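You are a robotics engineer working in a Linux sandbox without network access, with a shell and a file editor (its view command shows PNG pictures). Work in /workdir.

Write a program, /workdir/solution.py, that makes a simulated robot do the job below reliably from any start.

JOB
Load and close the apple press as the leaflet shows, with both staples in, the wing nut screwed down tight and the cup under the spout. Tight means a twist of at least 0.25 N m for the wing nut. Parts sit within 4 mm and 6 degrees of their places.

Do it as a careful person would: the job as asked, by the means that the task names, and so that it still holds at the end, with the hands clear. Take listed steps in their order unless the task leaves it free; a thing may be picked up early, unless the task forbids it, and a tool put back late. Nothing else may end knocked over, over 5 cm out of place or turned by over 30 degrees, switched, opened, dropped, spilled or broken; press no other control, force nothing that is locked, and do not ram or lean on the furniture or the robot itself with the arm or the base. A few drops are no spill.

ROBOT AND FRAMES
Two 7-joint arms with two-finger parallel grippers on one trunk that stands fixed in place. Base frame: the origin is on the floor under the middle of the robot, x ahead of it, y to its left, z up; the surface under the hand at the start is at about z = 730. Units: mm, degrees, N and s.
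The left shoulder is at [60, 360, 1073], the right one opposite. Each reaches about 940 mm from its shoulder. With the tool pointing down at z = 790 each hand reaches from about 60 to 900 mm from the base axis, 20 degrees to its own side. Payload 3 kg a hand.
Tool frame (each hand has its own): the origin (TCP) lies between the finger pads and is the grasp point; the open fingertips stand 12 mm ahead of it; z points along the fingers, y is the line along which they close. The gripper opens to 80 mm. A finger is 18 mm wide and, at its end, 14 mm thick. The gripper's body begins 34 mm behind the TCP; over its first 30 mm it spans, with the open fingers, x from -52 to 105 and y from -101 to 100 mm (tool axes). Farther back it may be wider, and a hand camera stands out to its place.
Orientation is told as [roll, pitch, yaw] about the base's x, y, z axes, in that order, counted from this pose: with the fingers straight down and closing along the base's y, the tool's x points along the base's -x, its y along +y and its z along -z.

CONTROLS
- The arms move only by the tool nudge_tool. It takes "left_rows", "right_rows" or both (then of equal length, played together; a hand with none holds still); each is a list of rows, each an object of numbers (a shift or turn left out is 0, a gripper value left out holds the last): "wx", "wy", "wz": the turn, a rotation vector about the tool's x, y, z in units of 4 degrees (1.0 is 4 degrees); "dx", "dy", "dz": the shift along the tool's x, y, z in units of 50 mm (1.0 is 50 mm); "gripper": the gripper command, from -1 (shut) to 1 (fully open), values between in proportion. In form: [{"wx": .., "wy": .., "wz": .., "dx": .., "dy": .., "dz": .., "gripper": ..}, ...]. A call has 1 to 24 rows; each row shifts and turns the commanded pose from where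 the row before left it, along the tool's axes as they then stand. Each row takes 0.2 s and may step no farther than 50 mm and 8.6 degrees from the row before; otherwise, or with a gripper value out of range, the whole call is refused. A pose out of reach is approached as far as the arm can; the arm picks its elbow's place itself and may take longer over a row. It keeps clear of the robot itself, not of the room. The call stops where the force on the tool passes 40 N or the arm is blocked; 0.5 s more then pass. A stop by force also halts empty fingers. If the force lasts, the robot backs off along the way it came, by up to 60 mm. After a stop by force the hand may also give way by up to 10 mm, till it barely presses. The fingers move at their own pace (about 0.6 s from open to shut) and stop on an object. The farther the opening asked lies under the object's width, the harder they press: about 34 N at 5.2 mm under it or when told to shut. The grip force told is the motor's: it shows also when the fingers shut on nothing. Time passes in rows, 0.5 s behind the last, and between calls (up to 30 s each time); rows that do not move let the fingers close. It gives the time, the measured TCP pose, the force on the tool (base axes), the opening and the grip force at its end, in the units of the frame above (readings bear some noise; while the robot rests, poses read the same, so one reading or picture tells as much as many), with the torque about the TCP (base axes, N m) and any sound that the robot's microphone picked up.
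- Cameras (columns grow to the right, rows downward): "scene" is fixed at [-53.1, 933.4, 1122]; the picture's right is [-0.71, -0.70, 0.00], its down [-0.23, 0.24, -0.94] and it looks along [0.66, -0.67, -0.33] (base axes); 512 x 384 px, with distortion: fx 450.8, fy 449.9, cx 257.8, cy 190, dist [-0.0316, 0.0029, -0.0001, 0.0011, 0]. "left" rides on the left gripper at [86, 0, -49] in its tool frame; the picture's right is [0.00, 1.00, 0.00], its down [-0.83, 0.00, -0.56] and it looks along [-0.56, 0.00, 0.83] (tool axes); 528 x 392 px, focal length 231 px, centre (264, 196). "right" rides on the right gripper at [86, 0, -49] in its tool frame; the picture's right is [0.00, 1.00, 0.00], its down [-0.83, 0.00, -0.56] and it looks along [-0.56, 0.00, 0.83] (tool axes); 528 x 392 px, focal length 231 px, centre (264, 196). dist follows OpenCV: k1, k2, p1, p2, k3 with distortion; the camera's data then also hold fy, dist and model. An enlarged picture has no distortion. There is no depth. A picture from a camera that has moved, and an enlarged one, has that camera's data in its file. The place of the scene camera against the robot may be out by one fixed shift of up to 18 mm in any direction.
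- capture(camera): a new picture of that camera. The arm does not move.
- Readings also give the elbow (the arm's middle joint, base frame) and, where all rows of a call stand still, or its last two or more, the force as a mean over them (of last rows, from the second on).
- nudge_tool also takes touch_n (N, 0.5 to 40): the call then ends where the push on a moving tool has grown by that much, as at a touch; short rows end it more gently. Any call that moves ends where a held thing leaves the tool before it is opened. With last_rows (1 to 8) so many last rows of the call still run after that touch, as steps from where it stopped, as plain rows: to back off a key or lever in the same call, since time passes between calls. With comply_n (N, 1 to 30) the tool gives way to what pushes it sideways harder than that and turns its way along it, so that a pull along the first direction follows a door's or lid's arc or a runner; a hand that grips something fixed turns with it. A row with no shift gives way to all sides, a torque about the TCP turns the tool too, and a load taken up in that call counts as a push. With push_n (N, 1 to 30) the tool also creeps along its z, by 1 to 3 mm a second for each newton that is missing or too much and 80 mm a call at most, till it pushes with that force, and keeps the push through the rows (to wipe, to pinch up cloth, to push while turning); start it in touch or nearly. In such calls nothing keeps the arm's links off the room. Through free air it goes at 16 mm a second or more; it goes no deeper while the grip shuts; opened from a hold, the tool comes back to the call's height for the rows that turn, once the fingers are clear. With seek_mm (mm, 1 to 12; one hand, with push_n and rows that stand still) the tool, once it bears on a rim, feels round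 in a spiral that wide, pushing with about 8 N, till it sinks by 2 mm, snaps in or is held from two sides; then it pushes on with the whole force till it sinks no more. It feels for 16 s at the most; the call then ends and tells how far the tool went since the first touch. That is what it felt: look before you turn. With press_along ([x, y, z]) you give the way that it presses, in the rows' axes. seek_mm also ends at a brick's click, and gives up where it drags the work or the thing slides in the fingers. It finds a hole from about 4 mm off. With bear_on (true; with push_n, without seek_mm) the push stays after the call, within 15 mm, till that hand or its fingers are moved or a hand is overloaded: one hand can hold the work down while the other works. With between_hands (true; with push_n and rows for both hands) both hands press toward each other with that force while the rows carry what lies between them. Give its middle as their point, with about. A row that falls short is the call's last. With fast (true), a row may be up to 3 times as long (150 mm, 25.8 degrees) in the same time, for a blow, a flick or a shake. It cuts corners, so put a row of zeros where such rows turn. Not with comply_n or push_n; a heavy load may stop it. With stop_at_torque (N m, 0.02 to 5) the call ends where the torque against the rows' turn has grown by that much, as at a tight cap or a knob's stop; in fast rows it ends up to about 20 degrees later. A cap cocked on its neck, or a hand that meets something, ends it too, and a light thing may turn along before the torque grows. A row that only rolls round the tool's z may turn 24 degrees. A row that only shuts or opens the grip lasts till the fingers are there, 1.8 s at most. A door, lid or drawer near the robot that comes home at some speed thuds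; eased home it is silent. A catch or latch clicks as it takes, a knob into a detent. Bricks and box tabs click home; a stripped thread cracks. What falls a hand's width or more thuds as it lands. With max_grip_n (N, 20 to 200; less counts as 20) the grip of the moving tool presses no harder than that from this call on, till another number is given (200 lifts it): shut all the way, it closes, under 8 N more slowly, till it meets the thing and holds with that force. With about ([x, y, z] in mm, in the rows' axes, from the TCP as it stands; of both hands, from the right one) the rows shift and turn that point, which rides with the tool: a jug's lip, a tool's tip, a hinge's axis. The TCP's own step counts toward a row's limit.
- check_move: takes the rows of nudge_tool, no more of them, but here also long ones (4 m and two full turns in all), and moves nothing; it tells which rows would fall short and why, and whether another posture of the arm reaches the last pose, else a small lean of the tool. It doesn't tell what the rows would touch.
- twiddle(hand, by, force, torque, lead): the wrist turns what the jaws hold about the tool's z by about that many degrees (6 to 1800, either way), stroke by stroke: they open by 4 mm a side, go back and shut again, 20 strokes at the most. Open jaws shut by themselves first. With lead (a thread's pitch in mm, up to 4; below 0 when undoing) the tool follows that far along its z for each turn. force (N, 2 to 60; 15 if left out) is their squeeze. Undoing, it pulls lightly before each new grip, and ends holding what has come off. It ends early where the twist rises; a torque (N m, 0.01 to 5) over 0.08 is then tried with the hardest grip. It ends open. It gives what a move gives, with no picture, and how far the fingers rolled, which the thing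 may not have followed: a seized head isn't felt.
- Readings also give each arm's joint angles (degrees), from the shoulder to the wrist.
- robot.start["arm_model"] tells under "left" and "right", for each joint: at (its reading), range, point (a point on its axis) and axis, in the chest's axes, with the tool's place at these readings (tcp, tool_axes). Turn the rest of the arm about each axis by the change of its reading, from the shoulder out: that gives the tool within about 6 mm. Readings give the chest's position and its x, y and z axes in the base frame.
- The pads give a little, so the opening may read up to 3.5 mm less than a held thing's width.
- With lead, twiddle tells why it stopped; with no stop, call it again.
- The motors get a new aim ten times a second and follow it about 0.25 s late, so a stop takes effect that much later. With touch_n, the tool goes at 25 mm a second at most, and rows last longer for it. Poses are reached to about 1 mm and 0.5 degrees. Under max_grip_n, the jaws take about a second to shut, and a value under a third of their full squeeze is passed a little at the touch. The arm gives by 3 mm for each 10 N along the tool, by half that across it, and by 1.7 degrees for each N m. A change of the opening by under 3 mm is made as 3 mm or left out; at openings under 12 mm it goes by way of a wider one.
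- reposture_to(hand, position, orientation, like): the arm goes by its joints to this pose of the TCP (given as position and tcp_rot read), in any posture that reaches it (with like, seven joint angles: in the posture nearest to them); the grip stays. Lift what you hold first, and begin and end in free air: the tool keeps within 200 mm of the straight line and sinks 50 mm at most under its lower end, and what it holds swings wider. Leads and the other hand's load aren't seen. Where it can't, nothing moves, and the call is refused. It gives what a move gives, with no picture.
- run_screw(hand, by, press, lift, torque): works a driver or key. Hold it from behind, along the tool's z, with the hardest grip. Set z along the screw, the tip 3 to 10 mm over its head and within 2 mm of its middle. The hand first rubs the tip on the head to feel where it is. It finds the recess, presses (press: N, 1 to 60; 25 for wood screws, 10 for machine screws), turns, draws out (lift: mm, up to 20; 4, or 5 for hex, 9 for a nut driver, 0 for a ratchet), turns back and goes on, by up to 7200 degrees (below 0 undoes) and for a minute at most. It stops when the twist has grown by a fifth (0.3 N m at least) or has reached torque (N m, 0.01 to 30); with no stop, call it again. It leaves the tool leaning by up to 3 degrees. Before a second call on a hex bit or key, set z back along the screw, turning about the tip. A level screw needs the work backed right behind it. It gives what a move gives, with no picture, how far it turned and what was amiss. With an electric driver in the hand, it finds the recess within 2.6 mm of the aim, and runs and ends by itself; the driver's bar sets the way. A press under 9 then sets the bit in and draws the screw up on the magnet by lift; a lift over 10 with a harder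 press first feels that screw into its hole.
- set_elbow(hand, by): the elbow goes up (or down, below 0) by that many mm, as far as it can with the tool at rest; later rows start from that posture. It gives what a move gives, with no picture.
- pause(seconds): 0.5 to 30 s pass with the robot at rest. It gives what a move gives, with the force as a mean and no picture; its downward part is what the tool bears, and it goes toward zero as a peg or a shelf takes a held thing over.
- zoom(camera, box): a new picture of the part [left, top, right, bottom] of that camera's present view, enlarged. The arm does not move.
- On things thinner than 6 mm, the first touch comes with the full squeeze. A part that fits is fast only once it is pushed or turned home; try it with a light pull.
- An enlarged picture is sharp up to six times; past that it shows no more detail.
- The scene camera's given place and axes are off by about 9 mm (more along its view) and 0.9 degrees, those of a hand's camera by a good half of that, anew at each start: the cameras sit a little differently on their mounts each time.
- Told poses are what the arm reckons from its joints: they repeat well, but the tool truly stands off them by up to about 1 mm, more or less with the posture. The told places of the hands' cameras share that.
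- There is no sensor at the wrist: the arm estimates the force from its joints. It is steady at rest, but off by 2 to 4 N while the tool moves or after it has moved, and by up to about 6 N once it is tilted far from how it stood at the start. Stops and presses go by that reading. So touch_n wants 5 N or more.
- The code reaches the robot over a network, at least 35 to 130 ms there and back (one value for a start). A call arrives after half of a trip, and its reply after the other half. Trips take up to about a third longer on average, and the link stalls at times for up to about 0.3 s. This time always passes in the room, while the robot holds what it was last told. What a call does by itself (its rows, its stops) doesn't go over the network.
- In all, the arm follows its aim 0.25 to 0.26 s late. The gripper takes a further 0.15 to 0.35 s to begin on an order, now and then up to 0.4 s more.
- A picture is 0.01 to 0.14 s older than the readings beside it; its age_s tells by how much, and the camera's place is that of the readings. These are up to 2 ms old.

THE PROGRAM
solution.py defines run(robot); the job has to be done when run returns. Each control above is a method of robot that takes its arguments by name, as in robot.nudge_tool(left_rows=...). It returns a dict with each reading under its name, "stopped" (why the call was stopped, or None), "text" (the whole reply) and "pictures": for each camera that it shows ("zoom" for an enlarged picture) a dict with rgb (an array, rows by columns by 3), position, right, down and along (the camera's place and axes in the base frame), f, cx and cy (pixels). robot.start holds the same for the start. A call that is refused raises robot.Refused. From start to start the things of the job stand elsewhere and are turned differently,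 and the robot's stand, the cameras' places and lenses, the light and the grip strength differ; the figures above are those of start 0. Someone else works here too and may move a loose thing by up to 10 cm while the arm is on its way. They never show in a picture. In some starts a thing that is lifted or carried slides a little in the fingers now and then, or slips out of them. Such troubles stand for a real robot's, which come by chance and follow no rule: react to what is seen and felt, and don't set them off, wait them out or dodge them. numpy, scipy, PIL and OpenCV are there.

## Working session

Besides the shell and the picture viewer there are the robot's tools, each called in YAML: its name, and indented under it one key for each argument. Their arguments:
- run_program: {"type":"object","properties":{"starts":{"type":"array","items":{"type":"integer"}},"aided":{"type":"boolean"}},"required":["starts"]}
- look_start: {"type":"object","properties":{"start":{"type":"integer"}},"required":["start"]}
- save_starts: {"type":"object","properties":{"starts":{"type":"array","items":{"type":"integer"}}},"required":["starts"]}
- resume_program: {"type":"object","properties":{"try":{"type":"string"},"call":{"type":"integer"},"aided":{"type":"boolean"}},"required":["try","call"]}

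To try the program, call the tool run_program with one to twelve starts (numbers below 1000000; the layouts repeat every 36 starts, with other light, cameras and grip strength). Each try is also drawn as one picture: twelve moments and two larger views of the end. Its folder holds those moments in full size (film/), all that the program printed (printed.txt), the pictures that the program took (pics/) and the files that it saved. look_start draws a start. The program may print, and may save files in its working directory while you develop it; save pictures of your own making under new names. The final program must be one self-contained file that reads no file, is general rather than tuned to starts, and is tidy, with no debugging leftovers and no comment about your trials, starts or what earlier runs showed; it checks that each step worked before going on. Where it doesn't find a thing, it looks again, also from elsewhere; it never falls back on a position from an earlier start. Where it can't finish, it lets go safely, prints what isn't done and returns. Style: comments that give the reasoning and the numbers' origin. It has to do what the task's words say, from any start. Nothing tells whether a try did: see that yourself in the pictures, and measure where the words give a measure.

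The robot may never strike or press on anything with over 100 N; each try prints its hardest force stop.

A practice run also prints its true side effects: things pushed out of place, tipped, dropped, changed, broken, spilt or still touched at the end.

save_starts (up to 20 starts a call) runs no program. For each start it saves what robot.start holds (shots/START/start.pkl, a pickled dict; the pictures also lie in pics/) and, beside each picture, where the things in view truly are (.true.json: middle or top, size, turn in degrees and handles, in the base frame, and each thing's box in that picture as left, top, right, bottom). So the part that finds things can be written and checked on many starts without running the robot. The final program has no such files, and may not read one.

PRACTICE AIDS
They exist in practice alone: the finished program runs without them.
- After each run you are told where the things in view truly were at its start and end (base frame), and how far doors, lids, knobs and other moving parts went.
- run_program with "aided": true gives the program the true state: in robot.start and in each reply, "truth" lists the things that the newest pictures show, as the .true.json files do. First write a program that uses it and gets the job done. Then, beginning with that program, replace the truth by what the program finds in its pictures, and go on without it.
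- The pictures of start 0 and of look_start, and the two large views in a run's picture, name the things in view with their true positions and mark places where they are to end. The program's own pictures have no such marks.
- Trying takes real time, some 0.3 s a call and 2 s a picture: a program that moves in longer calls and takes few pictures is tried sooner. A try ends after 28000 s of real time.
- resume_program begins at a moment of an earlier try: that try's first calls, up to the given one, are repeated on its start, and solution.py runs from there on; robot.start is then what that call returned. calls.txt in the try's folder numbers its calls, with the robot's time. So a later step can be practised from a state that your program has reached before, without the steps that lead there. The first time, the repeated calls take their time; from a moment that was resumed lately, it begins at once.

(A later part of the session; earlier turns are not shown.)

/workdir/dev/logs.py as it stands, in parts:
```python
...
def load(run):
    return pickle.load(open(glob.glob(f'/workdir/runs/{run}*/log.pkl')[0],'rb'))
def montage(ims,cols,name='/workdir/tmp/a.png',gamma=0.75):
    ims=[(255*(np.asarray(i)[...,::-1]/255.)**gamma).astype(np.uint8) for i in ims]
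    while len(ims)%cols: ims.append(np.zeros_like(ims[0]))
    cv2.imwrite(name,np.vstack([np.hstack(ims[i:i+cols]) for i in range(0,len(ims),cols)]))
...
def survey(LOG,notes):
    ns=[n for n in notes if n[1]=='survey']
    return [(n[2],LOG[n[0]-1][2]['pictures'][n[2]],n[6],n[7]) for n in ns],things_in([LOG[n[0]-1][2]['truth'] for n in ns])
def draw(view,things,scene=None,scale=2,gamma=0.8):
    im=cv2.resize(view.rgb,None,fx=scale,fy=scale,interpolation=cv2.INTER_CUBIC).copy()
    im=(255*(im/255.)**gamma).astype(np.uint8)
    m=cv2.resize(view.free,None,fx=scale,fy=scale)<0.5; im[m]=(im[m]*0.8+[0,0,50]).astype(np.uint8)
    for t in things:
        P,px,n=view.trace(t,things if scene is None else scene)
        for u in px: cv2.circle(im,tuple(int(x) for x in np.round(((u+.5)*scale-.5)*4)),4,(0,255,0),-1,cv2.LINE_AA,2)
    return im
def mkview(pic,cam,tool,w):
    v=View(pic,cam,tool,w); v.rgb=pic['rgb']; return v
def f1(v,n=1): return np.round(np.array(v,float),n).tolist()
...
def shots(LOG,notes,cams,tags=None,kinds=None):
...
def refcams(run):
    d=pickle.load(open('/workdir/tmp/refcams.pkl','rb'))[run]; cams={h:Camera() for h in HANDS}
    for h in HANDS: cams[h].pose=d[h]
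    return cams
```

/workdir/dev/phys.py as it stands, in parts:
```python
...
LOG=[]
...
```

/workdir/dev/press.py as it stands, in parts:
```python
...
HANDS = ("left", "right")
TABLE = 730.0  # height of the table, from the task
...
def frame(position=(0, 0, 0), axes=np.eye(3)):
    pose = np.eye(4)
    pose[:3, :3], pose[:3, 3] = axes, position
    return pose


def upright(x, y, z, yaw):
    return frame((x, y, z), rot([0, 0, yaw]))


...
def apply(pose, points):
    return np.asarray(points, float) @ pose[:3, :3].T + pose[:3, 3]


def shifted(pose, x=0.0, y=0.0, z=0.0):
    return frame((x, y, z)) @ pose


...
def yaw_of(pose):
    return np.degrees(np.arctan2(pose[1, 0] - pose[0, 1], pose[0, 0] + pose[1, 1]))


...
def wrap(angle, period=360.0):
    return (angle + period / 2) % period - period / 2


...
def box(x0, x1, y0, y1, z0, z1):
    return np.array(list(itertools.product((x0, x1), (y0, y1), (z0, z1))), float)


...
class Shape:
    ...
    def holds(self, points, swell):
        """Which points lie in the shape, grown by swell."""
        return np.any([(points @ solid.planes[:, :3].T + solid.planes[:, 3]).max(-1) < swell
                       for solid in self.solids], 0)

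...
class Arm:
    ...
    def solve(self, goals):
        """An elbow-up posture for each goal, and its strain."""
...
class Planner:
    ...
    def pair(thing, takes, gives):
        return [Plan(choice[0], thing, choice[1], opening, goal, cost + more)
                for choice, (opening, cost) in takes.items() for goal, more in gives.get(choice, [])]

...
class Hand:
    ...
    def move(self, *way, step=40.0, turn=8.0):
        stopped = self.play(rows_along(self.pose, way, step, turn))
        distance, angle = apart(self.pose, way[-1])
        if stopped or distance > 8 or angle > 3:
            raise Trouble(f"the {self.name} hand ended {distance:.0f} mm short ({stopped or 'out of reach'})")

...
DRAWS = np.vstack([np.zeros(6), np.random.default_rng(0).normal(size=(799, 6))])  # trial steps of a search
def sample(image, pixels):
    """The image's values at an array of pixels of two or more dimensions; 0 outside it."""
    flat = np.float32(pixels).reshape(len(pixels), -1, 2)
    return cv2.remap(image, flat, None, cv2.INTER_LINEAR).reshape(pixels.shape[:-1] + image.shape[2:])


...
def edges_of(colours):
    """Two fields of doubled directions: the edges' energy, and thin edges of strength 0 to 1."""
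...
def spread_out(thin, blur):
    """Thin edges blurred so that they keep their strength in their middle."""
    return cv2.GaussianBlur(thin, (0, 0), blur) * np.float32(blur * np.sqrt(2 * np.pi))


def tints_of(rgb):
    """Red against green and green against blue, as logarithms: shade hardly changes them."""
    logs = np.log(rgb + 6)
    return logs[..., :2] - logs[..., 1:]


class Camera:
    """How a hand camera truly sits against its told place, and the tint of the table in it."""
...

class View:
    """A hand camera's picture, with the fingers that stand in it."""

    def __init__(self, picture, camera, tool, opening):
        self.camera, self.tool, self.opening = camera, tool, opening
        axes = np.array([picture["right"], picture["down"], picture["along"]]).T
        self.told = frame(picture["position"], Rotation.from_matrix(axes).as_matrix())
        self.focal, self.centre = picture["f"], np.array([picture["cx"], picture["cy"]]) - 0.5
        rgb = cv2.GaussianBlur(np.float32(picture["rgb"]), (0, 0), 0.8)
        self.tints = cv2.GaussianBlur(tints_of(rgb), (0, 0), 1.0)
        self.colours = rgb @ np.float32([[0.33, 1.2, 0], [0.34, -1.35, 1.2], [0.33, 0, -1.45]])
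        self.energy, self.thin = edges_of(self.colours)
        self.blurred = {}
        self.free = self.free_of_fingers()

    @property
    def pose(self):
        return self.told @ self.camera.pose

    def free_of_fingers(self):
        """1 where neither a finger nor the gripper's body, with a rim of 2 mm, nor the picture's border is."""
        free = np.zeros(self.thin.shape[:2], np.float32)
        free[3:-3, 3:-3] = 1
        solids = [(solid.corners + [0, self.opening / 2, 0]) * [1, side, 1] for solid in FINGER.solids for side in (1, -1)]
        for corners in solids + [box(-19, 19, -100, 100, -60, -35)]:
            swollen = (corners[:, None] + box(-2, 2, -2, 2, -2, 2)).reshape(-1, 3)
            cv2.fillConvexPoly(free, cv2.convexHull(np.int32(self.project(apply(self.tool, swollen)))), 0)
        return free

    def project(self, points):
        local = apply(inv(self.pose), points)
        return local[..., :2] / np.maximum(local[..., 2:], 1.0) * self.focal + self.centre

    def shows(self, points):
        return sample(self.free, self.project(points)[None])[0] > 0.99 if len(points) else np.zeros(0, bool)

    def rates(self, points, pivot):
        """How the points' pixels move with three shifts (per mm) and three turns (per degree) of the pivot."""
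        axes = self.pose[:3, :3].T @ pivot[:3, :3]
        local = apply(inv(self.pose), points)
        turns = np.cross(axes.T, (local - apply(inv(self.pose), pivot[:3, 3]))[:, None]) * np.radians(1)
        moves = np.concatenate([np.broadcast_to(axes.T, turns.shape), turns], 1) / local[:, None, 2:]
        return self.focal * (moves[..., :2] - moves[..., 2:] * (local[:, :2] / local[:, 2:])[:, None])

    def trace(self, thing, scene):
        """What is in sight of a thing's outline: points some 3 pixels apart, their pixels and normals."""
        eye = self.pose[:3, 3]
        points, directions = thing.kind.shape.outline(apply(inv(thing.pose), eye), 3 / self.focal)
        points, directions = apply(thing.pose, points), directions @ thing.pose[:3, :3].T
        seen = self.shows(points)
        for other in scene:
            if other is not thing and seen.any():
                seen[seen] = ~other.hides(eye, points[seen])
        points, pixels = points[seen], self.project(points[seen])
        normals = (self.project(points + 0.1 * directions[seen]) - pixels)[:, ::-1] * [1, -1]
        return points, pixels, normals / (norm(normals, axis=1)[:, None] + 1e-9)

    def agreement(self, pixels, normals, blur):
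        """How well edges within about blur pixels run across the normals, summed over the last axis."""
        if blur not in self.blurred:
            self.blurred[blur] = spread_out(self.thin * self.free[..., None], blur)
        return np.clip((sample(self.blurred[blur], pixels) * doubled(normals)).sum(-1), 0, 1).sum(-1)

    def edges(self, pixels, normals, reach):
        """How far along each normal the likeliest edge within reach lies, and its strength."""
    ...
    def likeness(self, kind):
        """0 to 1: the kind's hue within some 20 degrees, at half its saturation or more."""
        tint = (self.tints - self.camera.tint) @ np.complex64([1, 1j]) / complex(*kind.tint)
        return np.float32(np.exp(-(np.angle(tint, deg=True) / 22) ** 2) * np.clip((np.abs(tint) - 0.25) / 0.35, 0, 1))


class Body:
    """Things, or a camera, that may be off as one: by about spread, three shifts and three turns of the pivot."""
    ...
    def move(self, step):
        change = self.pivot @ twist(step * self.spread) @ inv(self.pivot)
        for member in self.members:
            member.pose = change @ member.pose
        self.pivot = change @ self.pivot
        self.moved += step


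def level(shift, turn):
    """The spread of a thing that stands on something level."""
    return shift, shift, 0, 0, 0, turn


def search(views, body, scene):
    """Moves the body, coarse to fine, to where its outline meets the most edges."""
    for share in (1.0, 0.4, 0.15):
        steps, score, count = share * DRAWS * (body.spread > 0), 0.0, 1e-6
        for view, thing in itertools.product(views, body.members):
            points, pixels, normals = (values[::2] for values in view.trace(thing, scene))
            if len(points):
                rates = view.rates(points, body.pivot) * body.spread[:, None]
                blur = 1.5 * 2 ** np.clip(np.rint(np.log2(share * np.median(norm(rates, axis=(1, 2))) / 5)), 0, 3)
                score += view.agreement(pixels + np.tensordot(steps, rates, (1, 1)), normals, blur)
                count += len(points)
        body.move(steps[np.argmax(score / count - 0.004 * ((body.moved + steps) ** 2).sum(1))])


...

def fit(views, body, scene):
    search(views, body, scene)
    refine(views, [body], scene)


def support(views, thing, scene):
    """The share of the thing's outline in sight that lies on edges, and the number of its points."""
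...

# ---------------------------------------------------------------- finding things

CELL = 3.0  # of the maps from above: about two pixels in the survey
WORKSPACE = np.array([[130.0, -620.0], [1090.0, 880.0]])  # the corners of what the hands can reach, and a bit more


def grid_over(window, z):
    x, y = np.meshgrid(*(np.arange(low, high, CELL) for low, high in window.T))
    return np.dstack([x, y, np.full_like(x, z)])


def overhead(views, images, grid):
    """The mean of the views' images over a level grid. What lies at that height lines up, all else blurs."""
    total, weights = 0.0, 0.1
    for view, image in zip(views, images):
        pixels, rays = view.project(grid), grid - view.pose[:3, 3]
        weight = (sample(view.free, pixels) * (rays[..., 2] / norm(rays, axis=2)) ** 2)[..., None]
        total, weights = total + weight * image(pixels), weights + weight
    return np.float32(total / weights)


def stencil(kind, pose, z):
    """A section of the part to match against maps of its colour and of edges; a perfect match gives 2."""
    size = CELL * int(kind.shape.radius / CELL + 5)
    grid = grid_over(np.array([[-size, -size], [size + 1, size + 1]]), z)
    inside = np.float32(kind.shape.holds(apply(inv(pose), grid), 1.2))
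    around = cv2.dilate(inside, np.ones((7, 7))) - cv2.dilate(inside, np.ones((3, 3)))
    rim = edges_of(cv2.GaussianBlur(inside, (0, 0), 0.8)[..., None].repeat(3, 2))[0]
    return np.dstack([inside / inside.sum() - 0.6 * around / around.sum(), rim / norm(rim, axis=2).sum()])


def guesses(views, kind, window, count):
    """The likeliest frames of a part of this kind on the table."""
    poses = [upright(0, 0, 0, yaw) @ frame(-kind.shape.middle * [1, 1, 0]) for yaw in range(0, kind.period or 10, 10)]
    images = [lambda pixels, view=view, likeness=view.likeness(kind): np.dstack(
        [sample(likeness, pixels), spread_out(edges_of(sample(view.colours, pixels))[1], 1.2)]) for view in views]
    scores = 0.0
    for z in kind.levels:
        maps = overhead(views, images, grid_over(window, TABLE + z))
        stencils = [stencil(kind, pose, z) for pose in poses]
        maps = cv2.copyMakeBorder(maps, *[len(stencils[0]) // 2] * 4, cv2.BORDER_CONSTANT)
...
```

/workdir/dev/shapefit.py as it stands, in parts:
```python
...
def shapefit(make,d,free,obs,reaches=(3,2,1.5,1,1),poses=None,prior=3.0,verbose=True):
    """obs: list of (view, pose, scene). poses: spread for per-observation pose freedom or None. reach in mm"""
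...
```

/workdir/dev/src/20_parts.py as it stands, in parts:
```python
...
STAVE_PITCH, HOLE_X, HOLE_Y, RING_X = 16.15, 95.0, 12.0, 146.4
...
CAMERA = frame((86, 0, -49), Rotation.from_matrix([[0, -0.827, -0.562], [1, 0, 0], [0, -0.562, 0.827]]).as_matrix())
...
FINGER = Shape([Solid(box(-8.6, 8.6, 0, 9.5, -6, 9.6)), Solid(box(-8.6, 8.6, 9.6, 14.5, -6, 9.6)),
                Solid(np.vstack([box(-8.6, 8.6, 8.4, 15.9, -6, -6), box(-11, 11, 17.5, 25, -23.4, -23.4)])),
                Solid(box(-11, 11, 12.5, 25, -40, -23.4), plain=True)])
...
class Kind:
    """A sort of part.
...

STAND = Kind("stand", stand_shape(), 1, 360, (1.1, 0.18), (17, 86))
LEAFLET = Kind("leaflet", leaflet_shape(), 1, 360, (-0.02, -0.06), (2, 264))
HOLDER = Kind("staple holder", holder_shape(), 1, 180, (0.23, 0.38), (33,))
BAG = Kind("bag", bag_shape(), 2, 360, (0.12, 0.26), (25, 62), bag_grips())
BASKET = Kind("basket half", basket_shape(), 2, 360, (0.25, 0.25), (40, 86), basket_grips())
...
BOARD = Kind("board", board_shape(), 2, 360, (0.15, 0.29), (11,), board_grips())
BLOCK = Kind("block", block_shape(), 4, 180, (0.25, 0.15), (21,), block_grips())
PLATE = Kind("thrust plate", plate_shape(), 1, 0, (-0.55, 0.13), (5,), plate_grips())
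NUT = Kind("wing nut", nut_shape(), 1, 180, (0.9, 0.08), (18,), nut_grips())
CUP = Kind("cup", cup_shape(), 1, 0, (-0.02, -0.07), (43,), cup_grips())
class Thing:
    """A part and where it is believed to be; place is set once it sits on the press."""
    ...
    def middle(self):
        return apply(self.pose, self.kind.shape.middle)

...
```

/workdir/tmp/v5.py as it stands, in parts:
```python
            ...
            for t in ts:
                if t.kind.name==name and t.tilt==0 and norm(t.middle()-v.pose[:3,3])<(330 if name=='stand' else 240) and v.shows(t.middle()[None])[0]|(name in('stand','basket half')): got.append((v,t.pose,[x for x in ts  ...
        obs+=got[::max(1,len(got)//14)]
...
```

```bash
cd /workdir
python3 - <<'E'
p='/workdir/dev/src/50_vision.py'; s=open(p).read()
old=s[s.index("class View:"):s.index("    def project(self, points):")]
new='''class View:
    """A hand camera's picture, with the fingers that stand in it."""

    def __init__(self, picture, camera, tool, opening):
        self.camera, self.tool = camera, tool
        self.fingers = [Thing(FINGERTIP, tool @ upright(0, 0, 0, yaw) @ frame((0, opening / 2, 0))) for yaw in (0, 180)]
        axes = np.array([picture["right"], picture["down"], picture["along"]]).T
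        self.told = frame(picture["position"], Rotation.from_matrix(axes).as_matrix())
        self.focal, self.centre = picture["f"], np.array([picture["cx"], picture["cy"]]) - 0.5
        rgb = cv2.GaussianBlur(np.float32(picture["rgb"]), (0, 0), 0.8)
        self.tints = cv2.GaussianBlur(tints_of(rgb), (0, 0), 1.0)
        self.colours = rgb @ np.float32([[0.33, 1.2, 0], [0.34, -1.35, 1.2], [0.33, 0, -1.45]])
        self.energy, self.thin = edges_of(self.colours)
        self.blurred = {}
        # inside leaves out the border and the gripper's body, which reaches in from below.
        self.inside = np.pad(np.ones(np.subtract(rgb.shape[:2], 6), np.float32), 3)
        cv2.fillConvexPoly(self.inside, self.hull(apply(tool, box(-20, 20, -100, 100, -60, -34))), 0)
        self.free = self.without(self.inside, self.fingers, 1.2)

    @property
    def pose(self):
        return self.told @ self.camera.pose

    def hull(self, points):
        return cv2.convexHull(np.int32(np.rint(self.project(points))))

    def without(self, mask, things, rim):
        """The mask, cleared where the things are and rim mm around them."""
        mask = mask.copy()
        for thing in things:
            for solid in thing.kind.shape.solids:
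                corners = apply(thing.pose, solid.corners[:, None] + rim * box(-1, 1, -1, 1, -1, 1)).reshape(-1, 3)
                if apply(inv(self.pose), corners)[:, 2].max() > 0:
                    cv2.fillConvexPoly(mask, self.hull(corners), 0)
        return mask

'''
s=s.replace(old,new)
s=s.replace('''    def shows(self, points):
        return sample(self.free, self.project(points)[None])[0] > 0.99 if len(points) else np.zeros(0, bool)

''','')
s=s.replace('''        seen = self.shows(points)
''','''        seen = sample(self.inside if thing.kind is FINGERTIP else self.free, self.project(points)) > 0.99
''')
s=s.replace('''    """The image's values at an array of pixels of two or more dimensions; 0 outside it."""
    flat = np.float32(pixels).reshape(len(pixels), -1, 2)
    return cv2.remap(image, flat, None, cv2.INTER_LINEAR).reshape(pixels.shape[:-1] + image.shape[2:])
''','''    """The image's values at an array of pixels; 0 outside it."""
    shape = pixels.shape[:-1] + image.shape[2:]
    if not pixels.size:
        return np.zeros(shape)
    return cv2.remap(image, np.float32(pixels).reshape(len(pixels), -1, 2), None, cv2.INTER_LINEAR).reshape(shape)
''')
s=s.replace("spread_out(self.thin * self.free[..., None], blur)","spread_out(self.thin, blur)")
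old=s[s.index("def search(views, body, scene):"):s.index("def fit(views, body, scene):")]
new='''def mount(camera):
    """The task gives a hand camera's place and axes as off by about 5 mm and 0.5 degrees."""
    return Body([camera], (3, 3, 3, 0.35, 0.35, 0.35), camera.pose)


def sightings(views, bodies, scene):
    """For each outline that the bodies move: its view, pixels and normals, and the pixels' rates."""
    slots = {member: k for k, body in enumerate(bodies) for member in body.members}
    spreads = np.array([body.spread for body in bodies])[..., None]
    for view in views:
        for thing in [member for member in slots if isinstance(member, Thing)] + view.fingers * (view.camera in slots):
            points, pixels, normals = view.trace(thing, scene)
            if len(points):
                rates = np.zeros((len(points), len(bodies), 6, 2))
                if thing in slots:
                    rates[:, slots[thing]] = view.rates(points, bodies[slots[thing]].pivot)
                if view.camera in slots:
                    rates[:, slots[view.camera]] = -view.rates(points, view.pose)
                yield view, pixels, normals, (rates * spreads).reshape(len(points), -1, 2)


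def search(views, body, scene):
    """Moves the body, coarse to fine, to where its outline meets the most edges."""
    for share in (1.0, 0.4, 0.15):
        steps, score, count = share * DRAWS * (body.spread > 0), 0.0, 1e-6
        for view, pixels, normals, rates in sightings(views, [body], scene):
            blur = 1.5 * 2 ** np.clip(np.rint(np.log2(share * np.median(norm(rates, axis=(1, 2))) / 5)), 0, 3)
            score += view.agreement(pixels[::3] + np.tensordot(steps, rates[::3], (1, 1)), normals[::3], blur)
            count += len(pixels[::3])
        body.move(steps[np.argmax(score / count - 0.004 * ((body.moved + steps) ** 2).sum(1))])


def refine(views, bodies, scene, reaches=(3.0, 2.0, 1.5)):
    """Least squares of the outlines against the nearest edges, for all bodies together."""
    for reach in reaches:
        rows = np.vstack([np.zeros((0, 6 * len(bodies) + 2))] + [
            np.column_stack([np.einsum("nki,ni->nk", rates, normals), *view.edges(pixels, normals, reach)])
            for view, pixels, normals, rates in sightings(views, bodies, scene)])
        rates, offsets, weights = rows[:, :-2], rows[:, -2], rows[:, -1]
        moved = np.concatenate([body.moved for body in bodies])
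        step = np.zeros_like(moved)
        for _ in range(5):
            # Neighbouring points share the model's errors, so each counts as 2 pixels unsure.
            weighted = rates.T * weights / (1 + (2 * (offsets - rates @ step) / reach) ** 2) ** 2 / 2.0 ** 2
            step = np.linalg.solve(weighted @ rates + np.eye(len(step)), weighted @ offsets - moved)
        for body, part in zip(bodies, step.reshape(-1, 6)):
            body.move(part)


'''
s=s.replace(old,new)
old=s[s.index("# ---------------------------------------------------------------- finding things"):]
new='''# ---------------------------------------------------------------- finding things

CELL = 3.0  # of the maps from above: about two pixels in the survey
WORKSPACE = np.array([[150.0, -660.0], [1050.0, 1020.0]])  # the corners of what the hands reach over the table


def grid_over(window, z):
    x, y = np.meshgrid(*(np.arange(low, high, CELL) for low, high in window.T))
    return np.dstack([x, y, np.full_like(x, z)])


def overhead(views, masks, layers, grid):
    """The mean of the views' layers over a level grid. What lies at that height lines up, all else blurs."""
    total, weights = 0.0, 0.1
    for view, mask in zip(views, masks):
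        pixels, rays = view.project(grid), grid - view.pose[:3, 3]
        weight = (sample(mask, pixels) * (rays[..., 2] / norm(rays, axis=2)) ** 2)[..., None]
        total, weights = total + weight * layers(view, pixels), weights + weight
    return np.float32(total / weights)


def table_tint(views):
    """Most of what the survey sees in the middle of the workspace is bare table."""
    grid = grid_over(WORKSPACE + [[150, 310], [-150, -420]], TABLE)
    return np.median(np.vstack([sample(view.tints, view.project(grid))[sample(view.free, view.project(grid)) > 0]
                                for view in views]), 0)


def table_outline(views):
    """The hull of the largest patch that has the table's tint."""
    grid = grid_over(WORKSPACE, TABLE)
    bare = overhead(views, [view.free for view in views], lambda view, pixels: norm(
        sample(view.tints, pixels) - view.camera.tint, axis=2, keepdims=True) < 0.06, grid)[..., 0] > 0.6
    bare = cv2.morphologyEx(np.uint8(bare), cv2.MORPH_OPEN, np.ones((7, 7)))
    patches = cv2.findContours(bare, cv2.RETR_EXTERNAL, cv2.CHAIN_APPROX_SIMPLE)[0]
    return cv2.convexHull(max(patches, key=cv2.contourArea))[:, 0] * CELL + WORKSPACE[0]


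def stencil(kind, pose, z):
    """A section of the part to match against maps of its colour and of edges; a perfect match gives 2."""
    size = CELL * int(kind.shape.radius / CELL + 5)
    grid = grid_over(np.array([[-size, -size], [size + 1, size + 1]]), z)
    inside = np.float32(kind.shape.holds(apply(inv(pose), grid), 1.2))
    around = cv2.dilate(inside, np.ones((7, 7))) - cv2.dilate(inside, np.ones((3, 3)))
    rim = edges_of(cv2.GaussianBlur(inside, (0, 0), 0.8)[..., None].repeat(3, 2))[0]
    return np.dstack([inside / inside.sum() - 0.6 * around / around.sum(), rim / norm(rim, axis=2).sum()])


def guesses(views, kind, known, table):
    """The likeliest frames of a part of this kind within the table's outline, with their scores."""
    poses = [upright(0, 0, 0, yaw) @ frame(-kind.shape.middle * [1, 1, 0]) for yaw in range(0, kind.period or 10, 10)]
    masks = [view.without(view.free, known, 2.0) for view in views]
    likeness = {view: view.likeness(kind) for view in views}

    def layers(view, pixels):
        return np.dstack([sample(likeness[view], pixels), spread_out(edges_of(sample(view.colours, pixels))[1], 1.2)])

    scores = 0.0
    for z in kind.levels:
        maps = overhead(views, masks, layers, grid_over(WORKSPACE, TABLE + z))
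        inside = cv2.fillConvexPoly(np.zeros(maps.shape[:2], np.uint8), np.int32((table - WORKSPACE[0]) / CELL), 1)
        stencils = [stencil(kind, pose, z) for pose in poses]
        maps = cv2.copyMakeBorder(maps * cv2.erode(inside, np.ones((7, 7)))[..., None],
                                  *[len(stencils[0]) // 2] * 4, cv2.BORDER_CONSTANT)
        scores += np.array([cv2.matchTemplate(maps, one, cv2.TM_CCORR) for one in stencils]) / len(kind.levels)
    for _ in range(2 * kind.count + 4):
        turn, row, column = np.unravel_index(scores.argmax(), scores.shape)
        yield scores.max(), shifted(poses[turn], *(WORKSPACE[0] + CELL * np.array([column, row])), TABLE)
        scores[np.arange(turn - 4, turn + 5) % len(poses), max(row - 6, 0):row + 7, max(column - 6, 0):column + 7] = 0


def overlap(first, second):
    """Whether two things would reach into each other."""
    return second.kind.shape.holds(apply(inv(second.pose) @ first.pose, first.kind.points), 0.0).mean() > 0.04


def find(views, kind, known, table):
    """The things of this kind that the views show besides the known ones, the surest first."""
    ranked = []
    for score, pose in guesses(views, kind, known, table):
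        thing = Thing(kind, pose)
        fit(views, Body([thing], level(8, 6 if kind.period else 0)), known)
        share, count = support(views, thing, known)
        ranked.append((share * count / (count + 15) + 0.4 * score, thing))
        thing.dbg = score, share, count
    found = []
    for score, thing in sorted(ranked, key=lambda pair: -pair[0]):
        if not any(overlap(thing, other) for other in known + found):
            found.append(thing)
            thing.score = score
    return found
'''
s=s.replace(old,new); open(p,'w').write(s)
p='/workdir/dev/src/20_parts.py'; s=open(p).read()
s=s.replace('''STAND = Kind(''','''FINGERTIP = Kind("finger", FINGER, 2, 360, (0, 0), ())
STAND = Kind(''').replace("(-0.02, -0.06), (2, 264))","(-0.02, -0.06), (2, 60))")
open(p,'w').write(s)
E
cat dev/src/*.py > dev/press.py; sed -i 's/v.shows(t.middle()\[None\])\[0\]/(sample(v.free,v.project(t.middle()[None]))[0]>.5)/' tmp/v5.py
cat > tmp/v6.py <<'E'
import sys,time; sys.path.insert(0,'dev')
from logs import *
TC=apply(inv(CAMERA),[0,0,0])
for s in sys.argv[1:]:
    run=f'018_start{s}'; LOG,notes=load(run); ref=refcams(run); t0=time.time()
    pics,th=survey(LOG,notes); cams={h:Camera() for h in HANDS}
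    def cerr(): return [f1(CAMERA[:3,:3]@(apply(cams[h].pose,TC)-apply(ref[h].pose,TC))) for h in HANDS]
    for h,c in cams.items(): fit([mkview(p,c,T,w) for hh,p,T,w in pics if hh==h][:2],mount(c),[])
    print(s,'fingers',cerr())
    V=[mkview(p,cams[h],T,w) for h,p,T,w in pics]
    for c in cams.values(): c.tint=table_tint([v for v in V if v.camera is c])
    table=table_outline(V); known=[]
    for kind in (STAND,PLATE,NUT,BOARD,LEAFLET,BASKET,BLOCK,HOLDER,BAG,CUP):
        F=find(V,kind,known,table); out=[]
        for x in F[:kind.count+1]:
            c=[t for t in th if t.kind is kind]; m=x.middle(); T=x.pose; tag='%.2f[%.2f %.2f %d]'%(x.score,*x.dbg)
            if c:
                t=min(c,key=lambda t:norm(t.middle()-m)); e=norm(t.middle()-m); a=wrap(yaw_of(T)-yaw_of(t.pose),kind.period) if kind.period else 0
                out.append(tag+('*(%d,%d)'%(e,a) if e<15 and abs(a)<20 else '~' if e<40 else ''))
            else: out.append(tag+'(%d,%d,%d)'%(m[0],m[1],yaw_of(T)))
        known+=F[:kind.count]
        if kind in (BOARD,CUP): refine(V,[Body([t],level(5,5)) for t in known]+[mount(c) for c in cams.values()],known,(4,3,2,1.5))
        print('  ',kind.name,*out)
    print('   bundle',cerr(),'%.0fs'%(time.time()-t0),f1(table.min(0)),f1(table.max(0)))
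E
export OMP_NUM_THREADS=1 OPENBLAS_NUM_THREADS=1; python3 tmp/v6.py 40 41 42 43 > tmp/o1 2>&1 & python3 tmp/v6.py 44 45 47 48; wait; cat tmp/o1
```

```text
44 fingers [[-0.9, 0.2, 0.6], [-0.0, -0.0, 0.4]]
   stand 1.05[1.17 0.59 2713]*(1,0)
   thrust plate 1.29[1.59 0.68 395]*(1,0) 0.91[0.65 0.68 395]*(0,0)
   wing nut 1.17[1.39 0.63 423]*(2,0)
   board 1.31[1.62 0.67 757]*(2,0) 1.21[1.62 0.57 753]*(3,0) 0.76[1.07 0.35 393]
   leaflet 0.65[0.32 0.53 776](905,-115,-87)
   basket half 0.98[0.90 0.63 1538]*(12,16) 0.92[0.74 0.64 803]*(0,0)
   block 1.29[1.38 0.78 296]*(0,0) 1.21[1.20 0.78 262]*(0,0) 1.20[1.18 0.79 157]*(0,0) 1.14[1.09 0.75 224]*(0,0)
   staple holder 1.24[1.24 0.78 384]*(1,0) 0.57[0.74 0.28 441]
   bag 1.11[0.94 0.78 220]*(0,0) 1.01[1.02 0.63 313]*(1,0)
   cup 1.04[1.14 0.65 133]*(1,0) 0.26[0.30 0.15 240]
   bundle [[-0.8, 0.1, 0.4], [0.2, -0.1, 0.1]] 28s [180.0, -456.0] [1029.0, 858.0]
45 fingers [[0.4, 0.1, -0.8], [-2.8, -2.5, 2.6]]
   stand 0.98[1.20 0.51 2762]*(1,0)
   thrust plate 1.23[1.57 0.62 507]*(1,0) 0.87[0.67 0.62 507]*(1,0)
   wing nut 1.10[1.42 0.55 374]*(1,0)
   board 1.22[1.59 0.60 784]*(3,0) 1.11[1.54 0.51 647]*(2,0) 0.79[1.17 0.34 386]
   leaflet 0.87[0.28 0.77 968](913,-49,-89) 0.26[0.30 0.14 489](294,-192,73)
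   basket half 0.91[0.83 0.58 1409]*(13,-16) 0.91[0.97 0.52 845]*(11,16)
   block 1.22[1.07 0.85 216]*(0,0) 1.21[1.12 0.82 203]*(1,0) 1.18[1.19 0.76 188]*(0,0) 1.17[0.96 0.84 205]*(0,0)
   staple holder 1.18[1.16 0.75 319]*(0,0) 0.53[0.78 0.22 447]
   bag 1.16[1.07 0.78 228]*(0,0) 1.08[0.99 0.73 219]*(1,-2)
   cup 1.06[1.17 0.66 128]*(0,0) 0.29[0.40 0.15 92]
   bundle [[0.1, -0.0, -0.4], [0.6, -0.1, 0.4]] 28s [180.0, -408.0] [1026.0, 909.0]
47 fingers [[0.6, -0.4, -1.2], [-0.0, 0.5, 0.7]]
   stand 1.16[1.29 0.64 2781]*(0,0)
   thrust plate 1.37[1.65 0.73 403]*(1,0) 0.96[0.64 0.73 403]*(1,0)
   wing nut 1.21[1.35 0.69 382]*(1,0)
   board 1.33[1.67 0.67 683]*(1,0) 1.25[1.69 0.59 707]*(1,0) 0.79[1.20 0.32 486]
   leaflet 0.56[0.30 0.46 374](385,-467,0) 0.47[0.30 0.37 311](268,70,-89)
   basket half 1.08[0.97 0.70 1690]*(1,0) 0.99[0.91 0.64 684]*(1,0)
   block 1.35[1.38 0.84 300]*(1,0) 1.19[1.09 0.80 256]*(1,0) 1.16[1.03 0.80 207]*(0,0) 1.12[1.09 0.74 175]*(1,0) 0.80[0.72 0.55 182]
   staple holder 1.37[1.50 0.80 478]*(0,0) 0.58[0.87 0.24 414]
   bag 1.12[1.01 0.76 286]*(1,0) 1.07[0.98 0.72 229]*(1,2)
   cup 1.12[1.18 0.67 346]*(0,0) 0.64[0.55 0.45 188]
   bundle [[0.6, -0.1, -1.2], [0.1, 0.5, 0.4]] 28s [180.0, -558.0] [1047.0, 759.0]
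48 fingers [[-0.1, -0.5, -0.2], [1.5, 0.8, 0.2]]
   stand 1.05[1.18 0.58 2206]*(2,0)
   thrust plate 1.11[1.56 0.51 457]*(2,0) 0.77[0.65 0.52 459]*(2,0)
   wing nut 1.06[1.26 0.58 433]*(3,0)
   board 1.16[1.57 0.55 672]*(1,0) 1.12[1.56 0.50 801]*(3,0) 0.74[1.06 0.32 567]
   leaflet 0.65[0.30 0.55 782](921,-100,-88)
   basket half 1.13[0.89 0.78 1804]*(0,0) 1.08[1.01 0.69 885]*(0,0)
   block 1.41[1.51 0.84 344]*(0,0) 1.34[1.25 0.90 199]*(1,0) 1.32[1.28 0.85 274]*(0,0) 1.24[1.20 0.81 230]*(1,0)
   staple holder 1.28[1.25 0.81 388]*(0,0) 0.59[0.79 0.29 612]
   bag 1.25[1.16 0.81 389]*(1,0) 1.19[1.18 0.76 267]*(0,0)
   cup 1.18[1.29 0.71 197]*(0,0)
   bundle [[-0.1, -0.1, 0.0], [1.6, 0.7, 0.3]] 29s [180.0, -459.0] [1029.0, 858.0]
40 fingers [[-0.5, 0.7, -0.2], [-0.0, 0.3, -0.5]]
   stand 1.06[1.19 0.59 2748]*(1,0)
   thrust plate 1.20[1.57 0.59 493]*(2,0) 0.84[0.67 0.59 493]*(2,0)
   wing nut 0.94[1.24 0.47 276]*(3,0)
   board 1.22[1.61 0.59 736]*(2,0) 1.17[1.61 0.54 715]*(1,0) 0.75[1.07 0.34 560]
   leaflet 0.54[0.31 0.43 380](415,-462,0)
   basket half 1.02[0.78 0.72 2116]*(0,0) 0.84[0.70 0.57 1297]*(12,-16)
   block 1.37[1.45 0.83 293]*(0,0) 1.32[1.46 0.77 293]*(0,0) 1.23[1.02 0.89 203]*(1,0) 1.22[1.14 0.84 171]*(0,0) 0.84[0.74 0.58 196]
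   staple holder 1.22[1.20 0.76 546]*(0,0) 0.71[0.82 0.40 473]
   bag 1.11[1.01 0.74 349]*(0,0) 1.04[1.03 0.67 214]*(0,0)
   cup 1.03[1.02 0.69 136]*(0,0) 0.64[0.53 0.46 207]
   bundle [[-0.6, 0.6, -0.1], [-0.4, 0.2, -0.4]] 29s [180.0, -561.0] [1047.0, 759.0]
41 fingers [[-0.5, 0.1, 0.8], [0.3, 0.1, 0.5]]
   stand 1.06[1.13 0.62 2430]*(1,0)
   thrust plate 1.39[1.65 0.74 633]*(0,0) 0.99[0.67 0.74 633]*(0,0)
   wing nut 1.20[1.28 0.71 414]*(0,0)
   board 1.30[1.62 0.67 757]*(0,0) 1.25[1.63 0.61 679]*(0,0) 0.69[1.04 0.29 325]
   leaflet 0.48[0.28 0.38 372](264,84,-89)
   basket half 0.98[0.89 0.64 654]*(2,0) 0.98[0.77 0.68 1540]*(1,0)
   block 1.35[1.42 0.82 320]*(0,0) 1.25[1.29 0.77 333]*(0,0) 1.21[1.00 0.86 217]*(0,0) 0.86[0.78 0.58 310]
   staple holder 1.12[1.13 0.70 313]*(1,0) 0.65[0.77 0.36 292]
   bag 1.09[1.04 0.72 240]*(1,0) 0.95[0.95 0.61 220]*(0,-1)
   cup 1.17[1.27 0.74 135]*(0,0) 0.24[0.39 0.10 80]
   bundle [[-0.4, 0.0, 0.8], [0.3, -0.0, 0.3]] 28s [180.0, -357.0] [1047.0, 951.0]
42 fingers [[0.2, -0.2, -0.9], [0.7, 0.1, -0.5]]
   stand 0.99[1.02 0.59 2019]*(1,0)
   thrust plate 1.23[1.57 0.63 394]*(0,0) 0.87[0.66 0.63 394]*(1,0)
   wing nut 1.09[1.37 0.56 439]*(1,-2)
   board 1.12[1.60 0.49 724]*(2,0) 1.08[1.47 0.50 589]*(2,1) 0.75[1.05 0.35 412]
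   leaflet 0.78[0.30 0.67 820](913,-100,-89)
   basket half 1.07[1.02 0.67 952]*(0,0) 1.06[0.78 0.76 2059]*(0,0)
   block 1.38[1.56 0.79 384]*(0,0) 1.36[1.41 0.83 347]*(1,0) 1.35[1.40 0.83 362]*(1,0) 1.15[0.92 0.85 196]*(0,0)
   staple holder 1.36[1.33 0.85 422]*(0,0) 0.60[0.88 0.25 537]
   bag 1.25[1.09 0.86 274]*(2,0) 1.14[1.18 0.70 302]*(1,0)
   cup 1.13[1.24 0.71 128]*(0,0) 0.23[0.32 0.11 127]
   bundle [[-0.1, -0.3, -0.7], [0.1, -0.1, -0.1]] 28s [180.0, -459.0] [1032.0, 861.0]
43 fingers [[-0.3, -0.6, 0.1], [1.1, -0.7, 0.7]]
   stand 1.16[1.24 0.66 2781]*(1,0)
   thrust plate 1.43[1.67 0.79 515]*(1,0) 1.04[0.67 0.79 516]*(1,0)
   wing nut 1.35[1.54 0.76 330]*(2,0)
   board 1.29[1.62 0.66 730]*(1,0) 1.29[1.64 0.65 723]*(2,0) 0.79[1.11 0.36 457]
   leaflet 0.55[0.36 0.42 397](392,-443,0)
   basket half 0.99[0.86 0.66 899]*(0,0) 0.97[0.90 0.62 1383]*(10,-16)
   block 1.38[1.51 0.82 291]*(1,0) 1.29[1.23 0.85 246]*(1,0) 1.23[1.14 0.82 251]*(1,0) 1.07[0.75 0.85 145]*(1,0) 0.85[0.78 0.57 203]
   staple holder 1.25[1.26 0.77 475]*(1,0) 0.69[0.78 0.39 340]
   bag 1.14[1.07 0.75 323]*(1,0) 0.94[0.92 0.61 283]*(2,0)
   cup 0.97[0.90 0.69 117]*(1,0) 0.64[0.53 0.45 218]
   bundle [[-0.4, -0.5, 0.0], [1.2, -0.4, 0.8]] 28s [177.0, -507.0] [1023.0, 807.0]
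```

```bash
cd /workdir; python3 - <<'E'
p='/workdir/dev/src/50_vision.py'; s=open(p).read()
s=s.replace('''        """0 to 1: the kind's hue within some 20 degrees, at half its saturation or more."""
''','''        """0 to 1: the kind's hue within some 20 degrees, at half its saturation or more; for print, many edges."""
        if kind.tint is None:
            return np.minimum(cv2.GaussianBlur(norm(self.thin, axis=2), (0, 0), 7) * 12, 1)
''')
s=s.replace("first.kind.points), 0.0).mean() > 0.04","first.kind.points), 0.5).mean() > 0.06")
old=s[s.index("def find(views, kind, known, table):"):s.index("    found = []\n    for score, thing in sorted(ranked")]
new='''def find(views, kind, known, table):
    """The things of this kind that the views show besides the known ones, the surest first."""
    ranked = []
    for score, pose in guesses(views, kind, known, table):
        guess = Thing(kind, pose)
        search(views, Body([guess], level(8, 6 if kind.period else 0)), known)
        # A basket half also matches well when it is turned by one stave.
        for turn in (0, STAVE_PITCH, -STAVE_PITCH) if kind is BASKET else (0,):
            thing = Thing(kind, guess.pose @ upright(0, 0, 0, turn))
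            refine(views, [Body([thing], level(4, 4 if kind.period else 0))], known)
            share, count = support(views, thing, known)
            ranked.append((share * count / (count + 15) + 0.4 * score, thing))
            thing.dbg = score, share, count
'''
s=s.replace(old,new); open(p,'w').write(s)
p='/workdir/dev/src/20_parts.py'; s=open(p).read()
s=s.replace("(-0.02, -0.06), (2, 60))","None, (2,))").replace("1, 360, (0, 0), ())","1, 360, None, ())").replace("2, 360, (0, 0), ())","2, 360, None, ())")
open(p,'w').write(s)
p='/workdir/tmp/v6.py'; s=open(p).read()
s=s.replace("(STAND,PLATE,NUT,BOARD,LEAFLET,BASKET,BLOCK,HOLDER,BAG,CUP)","(STAND,PLATE,NUT,BOARD,LEAFLET,HOLDER,BASKET,BAG,BLOCK,CUP)").replace("        print('  ',kind.name,*out)","        if kind in (LEAFLET,BASKET,BLOCK): print('  ',kind.name,*out)").replace("[:2],mount(c),[])","[:2],mount(c),[]); fit([mkview(p,c,T,w) for hh,p,T,w in pics if hh==h][:2],mount(c),[])")
s+="    if s=='41': montage([draw(V[i],known,scale=1) for i in range(10)],4)\n"
open(p,'w').write(s)
E
cat dev/src/*.py > dev/press.py
export OMP_NUM_THREADS=1 OPENBLAS_NUM_THREADS=1; python3 tmp/v6.py 40 41 42 43 > tmp/o1 2>&1 & python3 tmp/v6.py 44 45 47 48; wait; cat tmp/o1
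```

```text
44 fingers [[-1.0, 0.2, 0.6], [-0.0, -0.0, 0.4]]
   leaflet 0.90[0.63 0.66 794](896,-115,-88)
   basket half 1.06[0.90 0.71 1614]*(0,0) 0.92[0.74 0.63 803]*(0,0)
   block 1.29[1.38 0.78 296]*(0,0) 1.21[1.20 0.78 262]*(0,0) 1.19[1.18 0.79 157]*(0,0) 1.15[1.09 0.76 233]*(0,0)
   bundle [[-0.9, 0.1, 0.5], [0.1, -0.0, 0.4]] 28s [180.0, -456.0] [1029.0, 858.0]
45 fingers [[0.4, 0.1, -0.8], [1.0, -0.1, -0.1]]
   leaflet 1.00[0.68 0.74 970](913,-49,-89)
   basket half 1.01[0.83 0.69 1408]*(1,0) 1.00[0.98 0.62 810]*(1,0)
   block 1.22[1.06 0.85 214]*(0,0) 1.21[1.13 0.82 205]*(0,0) 1.17[1.19 0.75 187]*(0,0) 1.15[0.96 0.82 205]*(0,0)
   bundle [[0.1, -0.0, -0.4], [0.6, -0.1, 0.4]] 28s [180.0, -408.0] [1026.0, 909.0]
47 fingers [[0.5, -0.4, -1.2], [-0.1, 0.5, 0.7]]
   leaflet 0.58[0.64 0.33 419](799,127,90) 0.50[0.64 0.26 257](918,-198,89)
   basket half 1.08[0.98 0.70 1689]*(1,0) 0.99[0.91 0.64 685]*(1,0)
   block 1.35[1.38 0.84 300]*(1,0) 1.19[1.09 0.80 256]*(1,0) 1.16[1.04 0.80 207]*(0,0) 1.13[1.09 0.75 175]*(1,0) 0.80[0.72 0.55 182]
   bundle [[0.6, -0.1, -1.2], [0.1, 0.5, 0.5]] 28s [180.0, -558.0] [1047.0, 759.0]
48 fingers [[-0.1, -0.5, -0.2], [1.5, 0.8, 0.1]]
   leaflet 0.99[0.66 0.74 803](912,-99,-89)
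   basket half 1.13[0.89 0.78 1805]*(0,0) 1.08[1.01 0.69 886]*(0,0)
   block 1.41[1.51 0.84 344]*(0,0) 1.33[1.25 0.90 199]*(1,0) 1.32[1.28 0.85 274]*(0,0) 1.24[1.20 0.81 230]*(1,0)
   bundle [[-0.1, -0.1, 0.0], [1.4, 0.8, 0.5]] 28s [180.0, -459.0] [1029.0, 858.0]
40 fingers [[-0.5, 0.7, -0.2], [-0.0, 0.3, -0.5]]
   leaflet 0.87[0.61 0.64 794](902,-185,-88)
   basket half 1.03[0.78 0.72 2116]*(0,0) 0.94[0.70 0.67 1312]*(0,0) 0.25[0.46 0.07 661]
   block 1.37[1.45 0.83 293]*(0,0) 1.32[1.47 0.78 293]*(0,0) 1.23[1.02 0.89 203]*(1,0) 1.22[1.14 0.84 171]*(0,0)
   bundle [[-0.6, 0.6, -0.1], [-0.6, 0.1, -0.2]] 28s [180.0, -561.0] [1047.0, 759.0]
41 fingers [[-0.4, 0.1, 0.7], [0.3, 0.1, 0.5]]
   leaflet 0.87[0.64 0.63 857](907,84,-88)
   basket half 0.98[0.77 0.68 1540]*(1,0) 0.98[0.89 0.64 655]*(2,0)
   block 1.35[1.42 0.82 320]*(0,0) 1.32[1.28 0.87 169]*(0,0) 1.25[1.29 0.77 333]*(0,0) 1.21[1.01 0.86 217]*(0,0)
   bundle [[-0.4, 0.0, 0.8], [0.3, -0.0, 0.4]] 28s [180.0, -357.0] [1047.0, 954.0]
42 fingers [[0.2, -0.2, -0.9], [0.7, 0.1, -0.5]]
   leaflet 0.93[0.66 0.67 821](913,-99,-89)
   basket half 1.07[1.01 0.67 951]*(0,0) 1.06[0.77 0.76 2059]*(0,0)
   block 1.39[1.56 0.79 384]*(0,0) 1.36[1.41 0.83 347]*(1,0) 1.35[1.40 0.83 362]*(1,0) 1.15[0.92 0.85 196]*(0,0)
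   bundle [[-0.1, -0.3, -0.7], [0.1, -0.1, -0.1]] 28s [180.0, -459.0] [1032.0, 861.0]
43 fingers [[-0.4, -0.6, 0.1], [1.1, -0.7, 0.7]]
   leaflet 0.93[0.68 0.68 751](913,-148,-89)
   basket half 1.09[0.90 0.73 1392]*(1,0) 0.99[0.86 0.66 899]*(0,0)
   block 1.39[1.51 0.82 290]*(1,0) 1.29[1.23 0.85 246]*(1,0) 1.23[1.14 0.82 251]*(1,0) 1.07[0.75 0.85 145]*(1,0)
   bundle [[-0.4, -0.5, 0.0], [1.1, -0.4, 0.9]] 28s [177.0, -507.0] [1026.0, 807.0]
```

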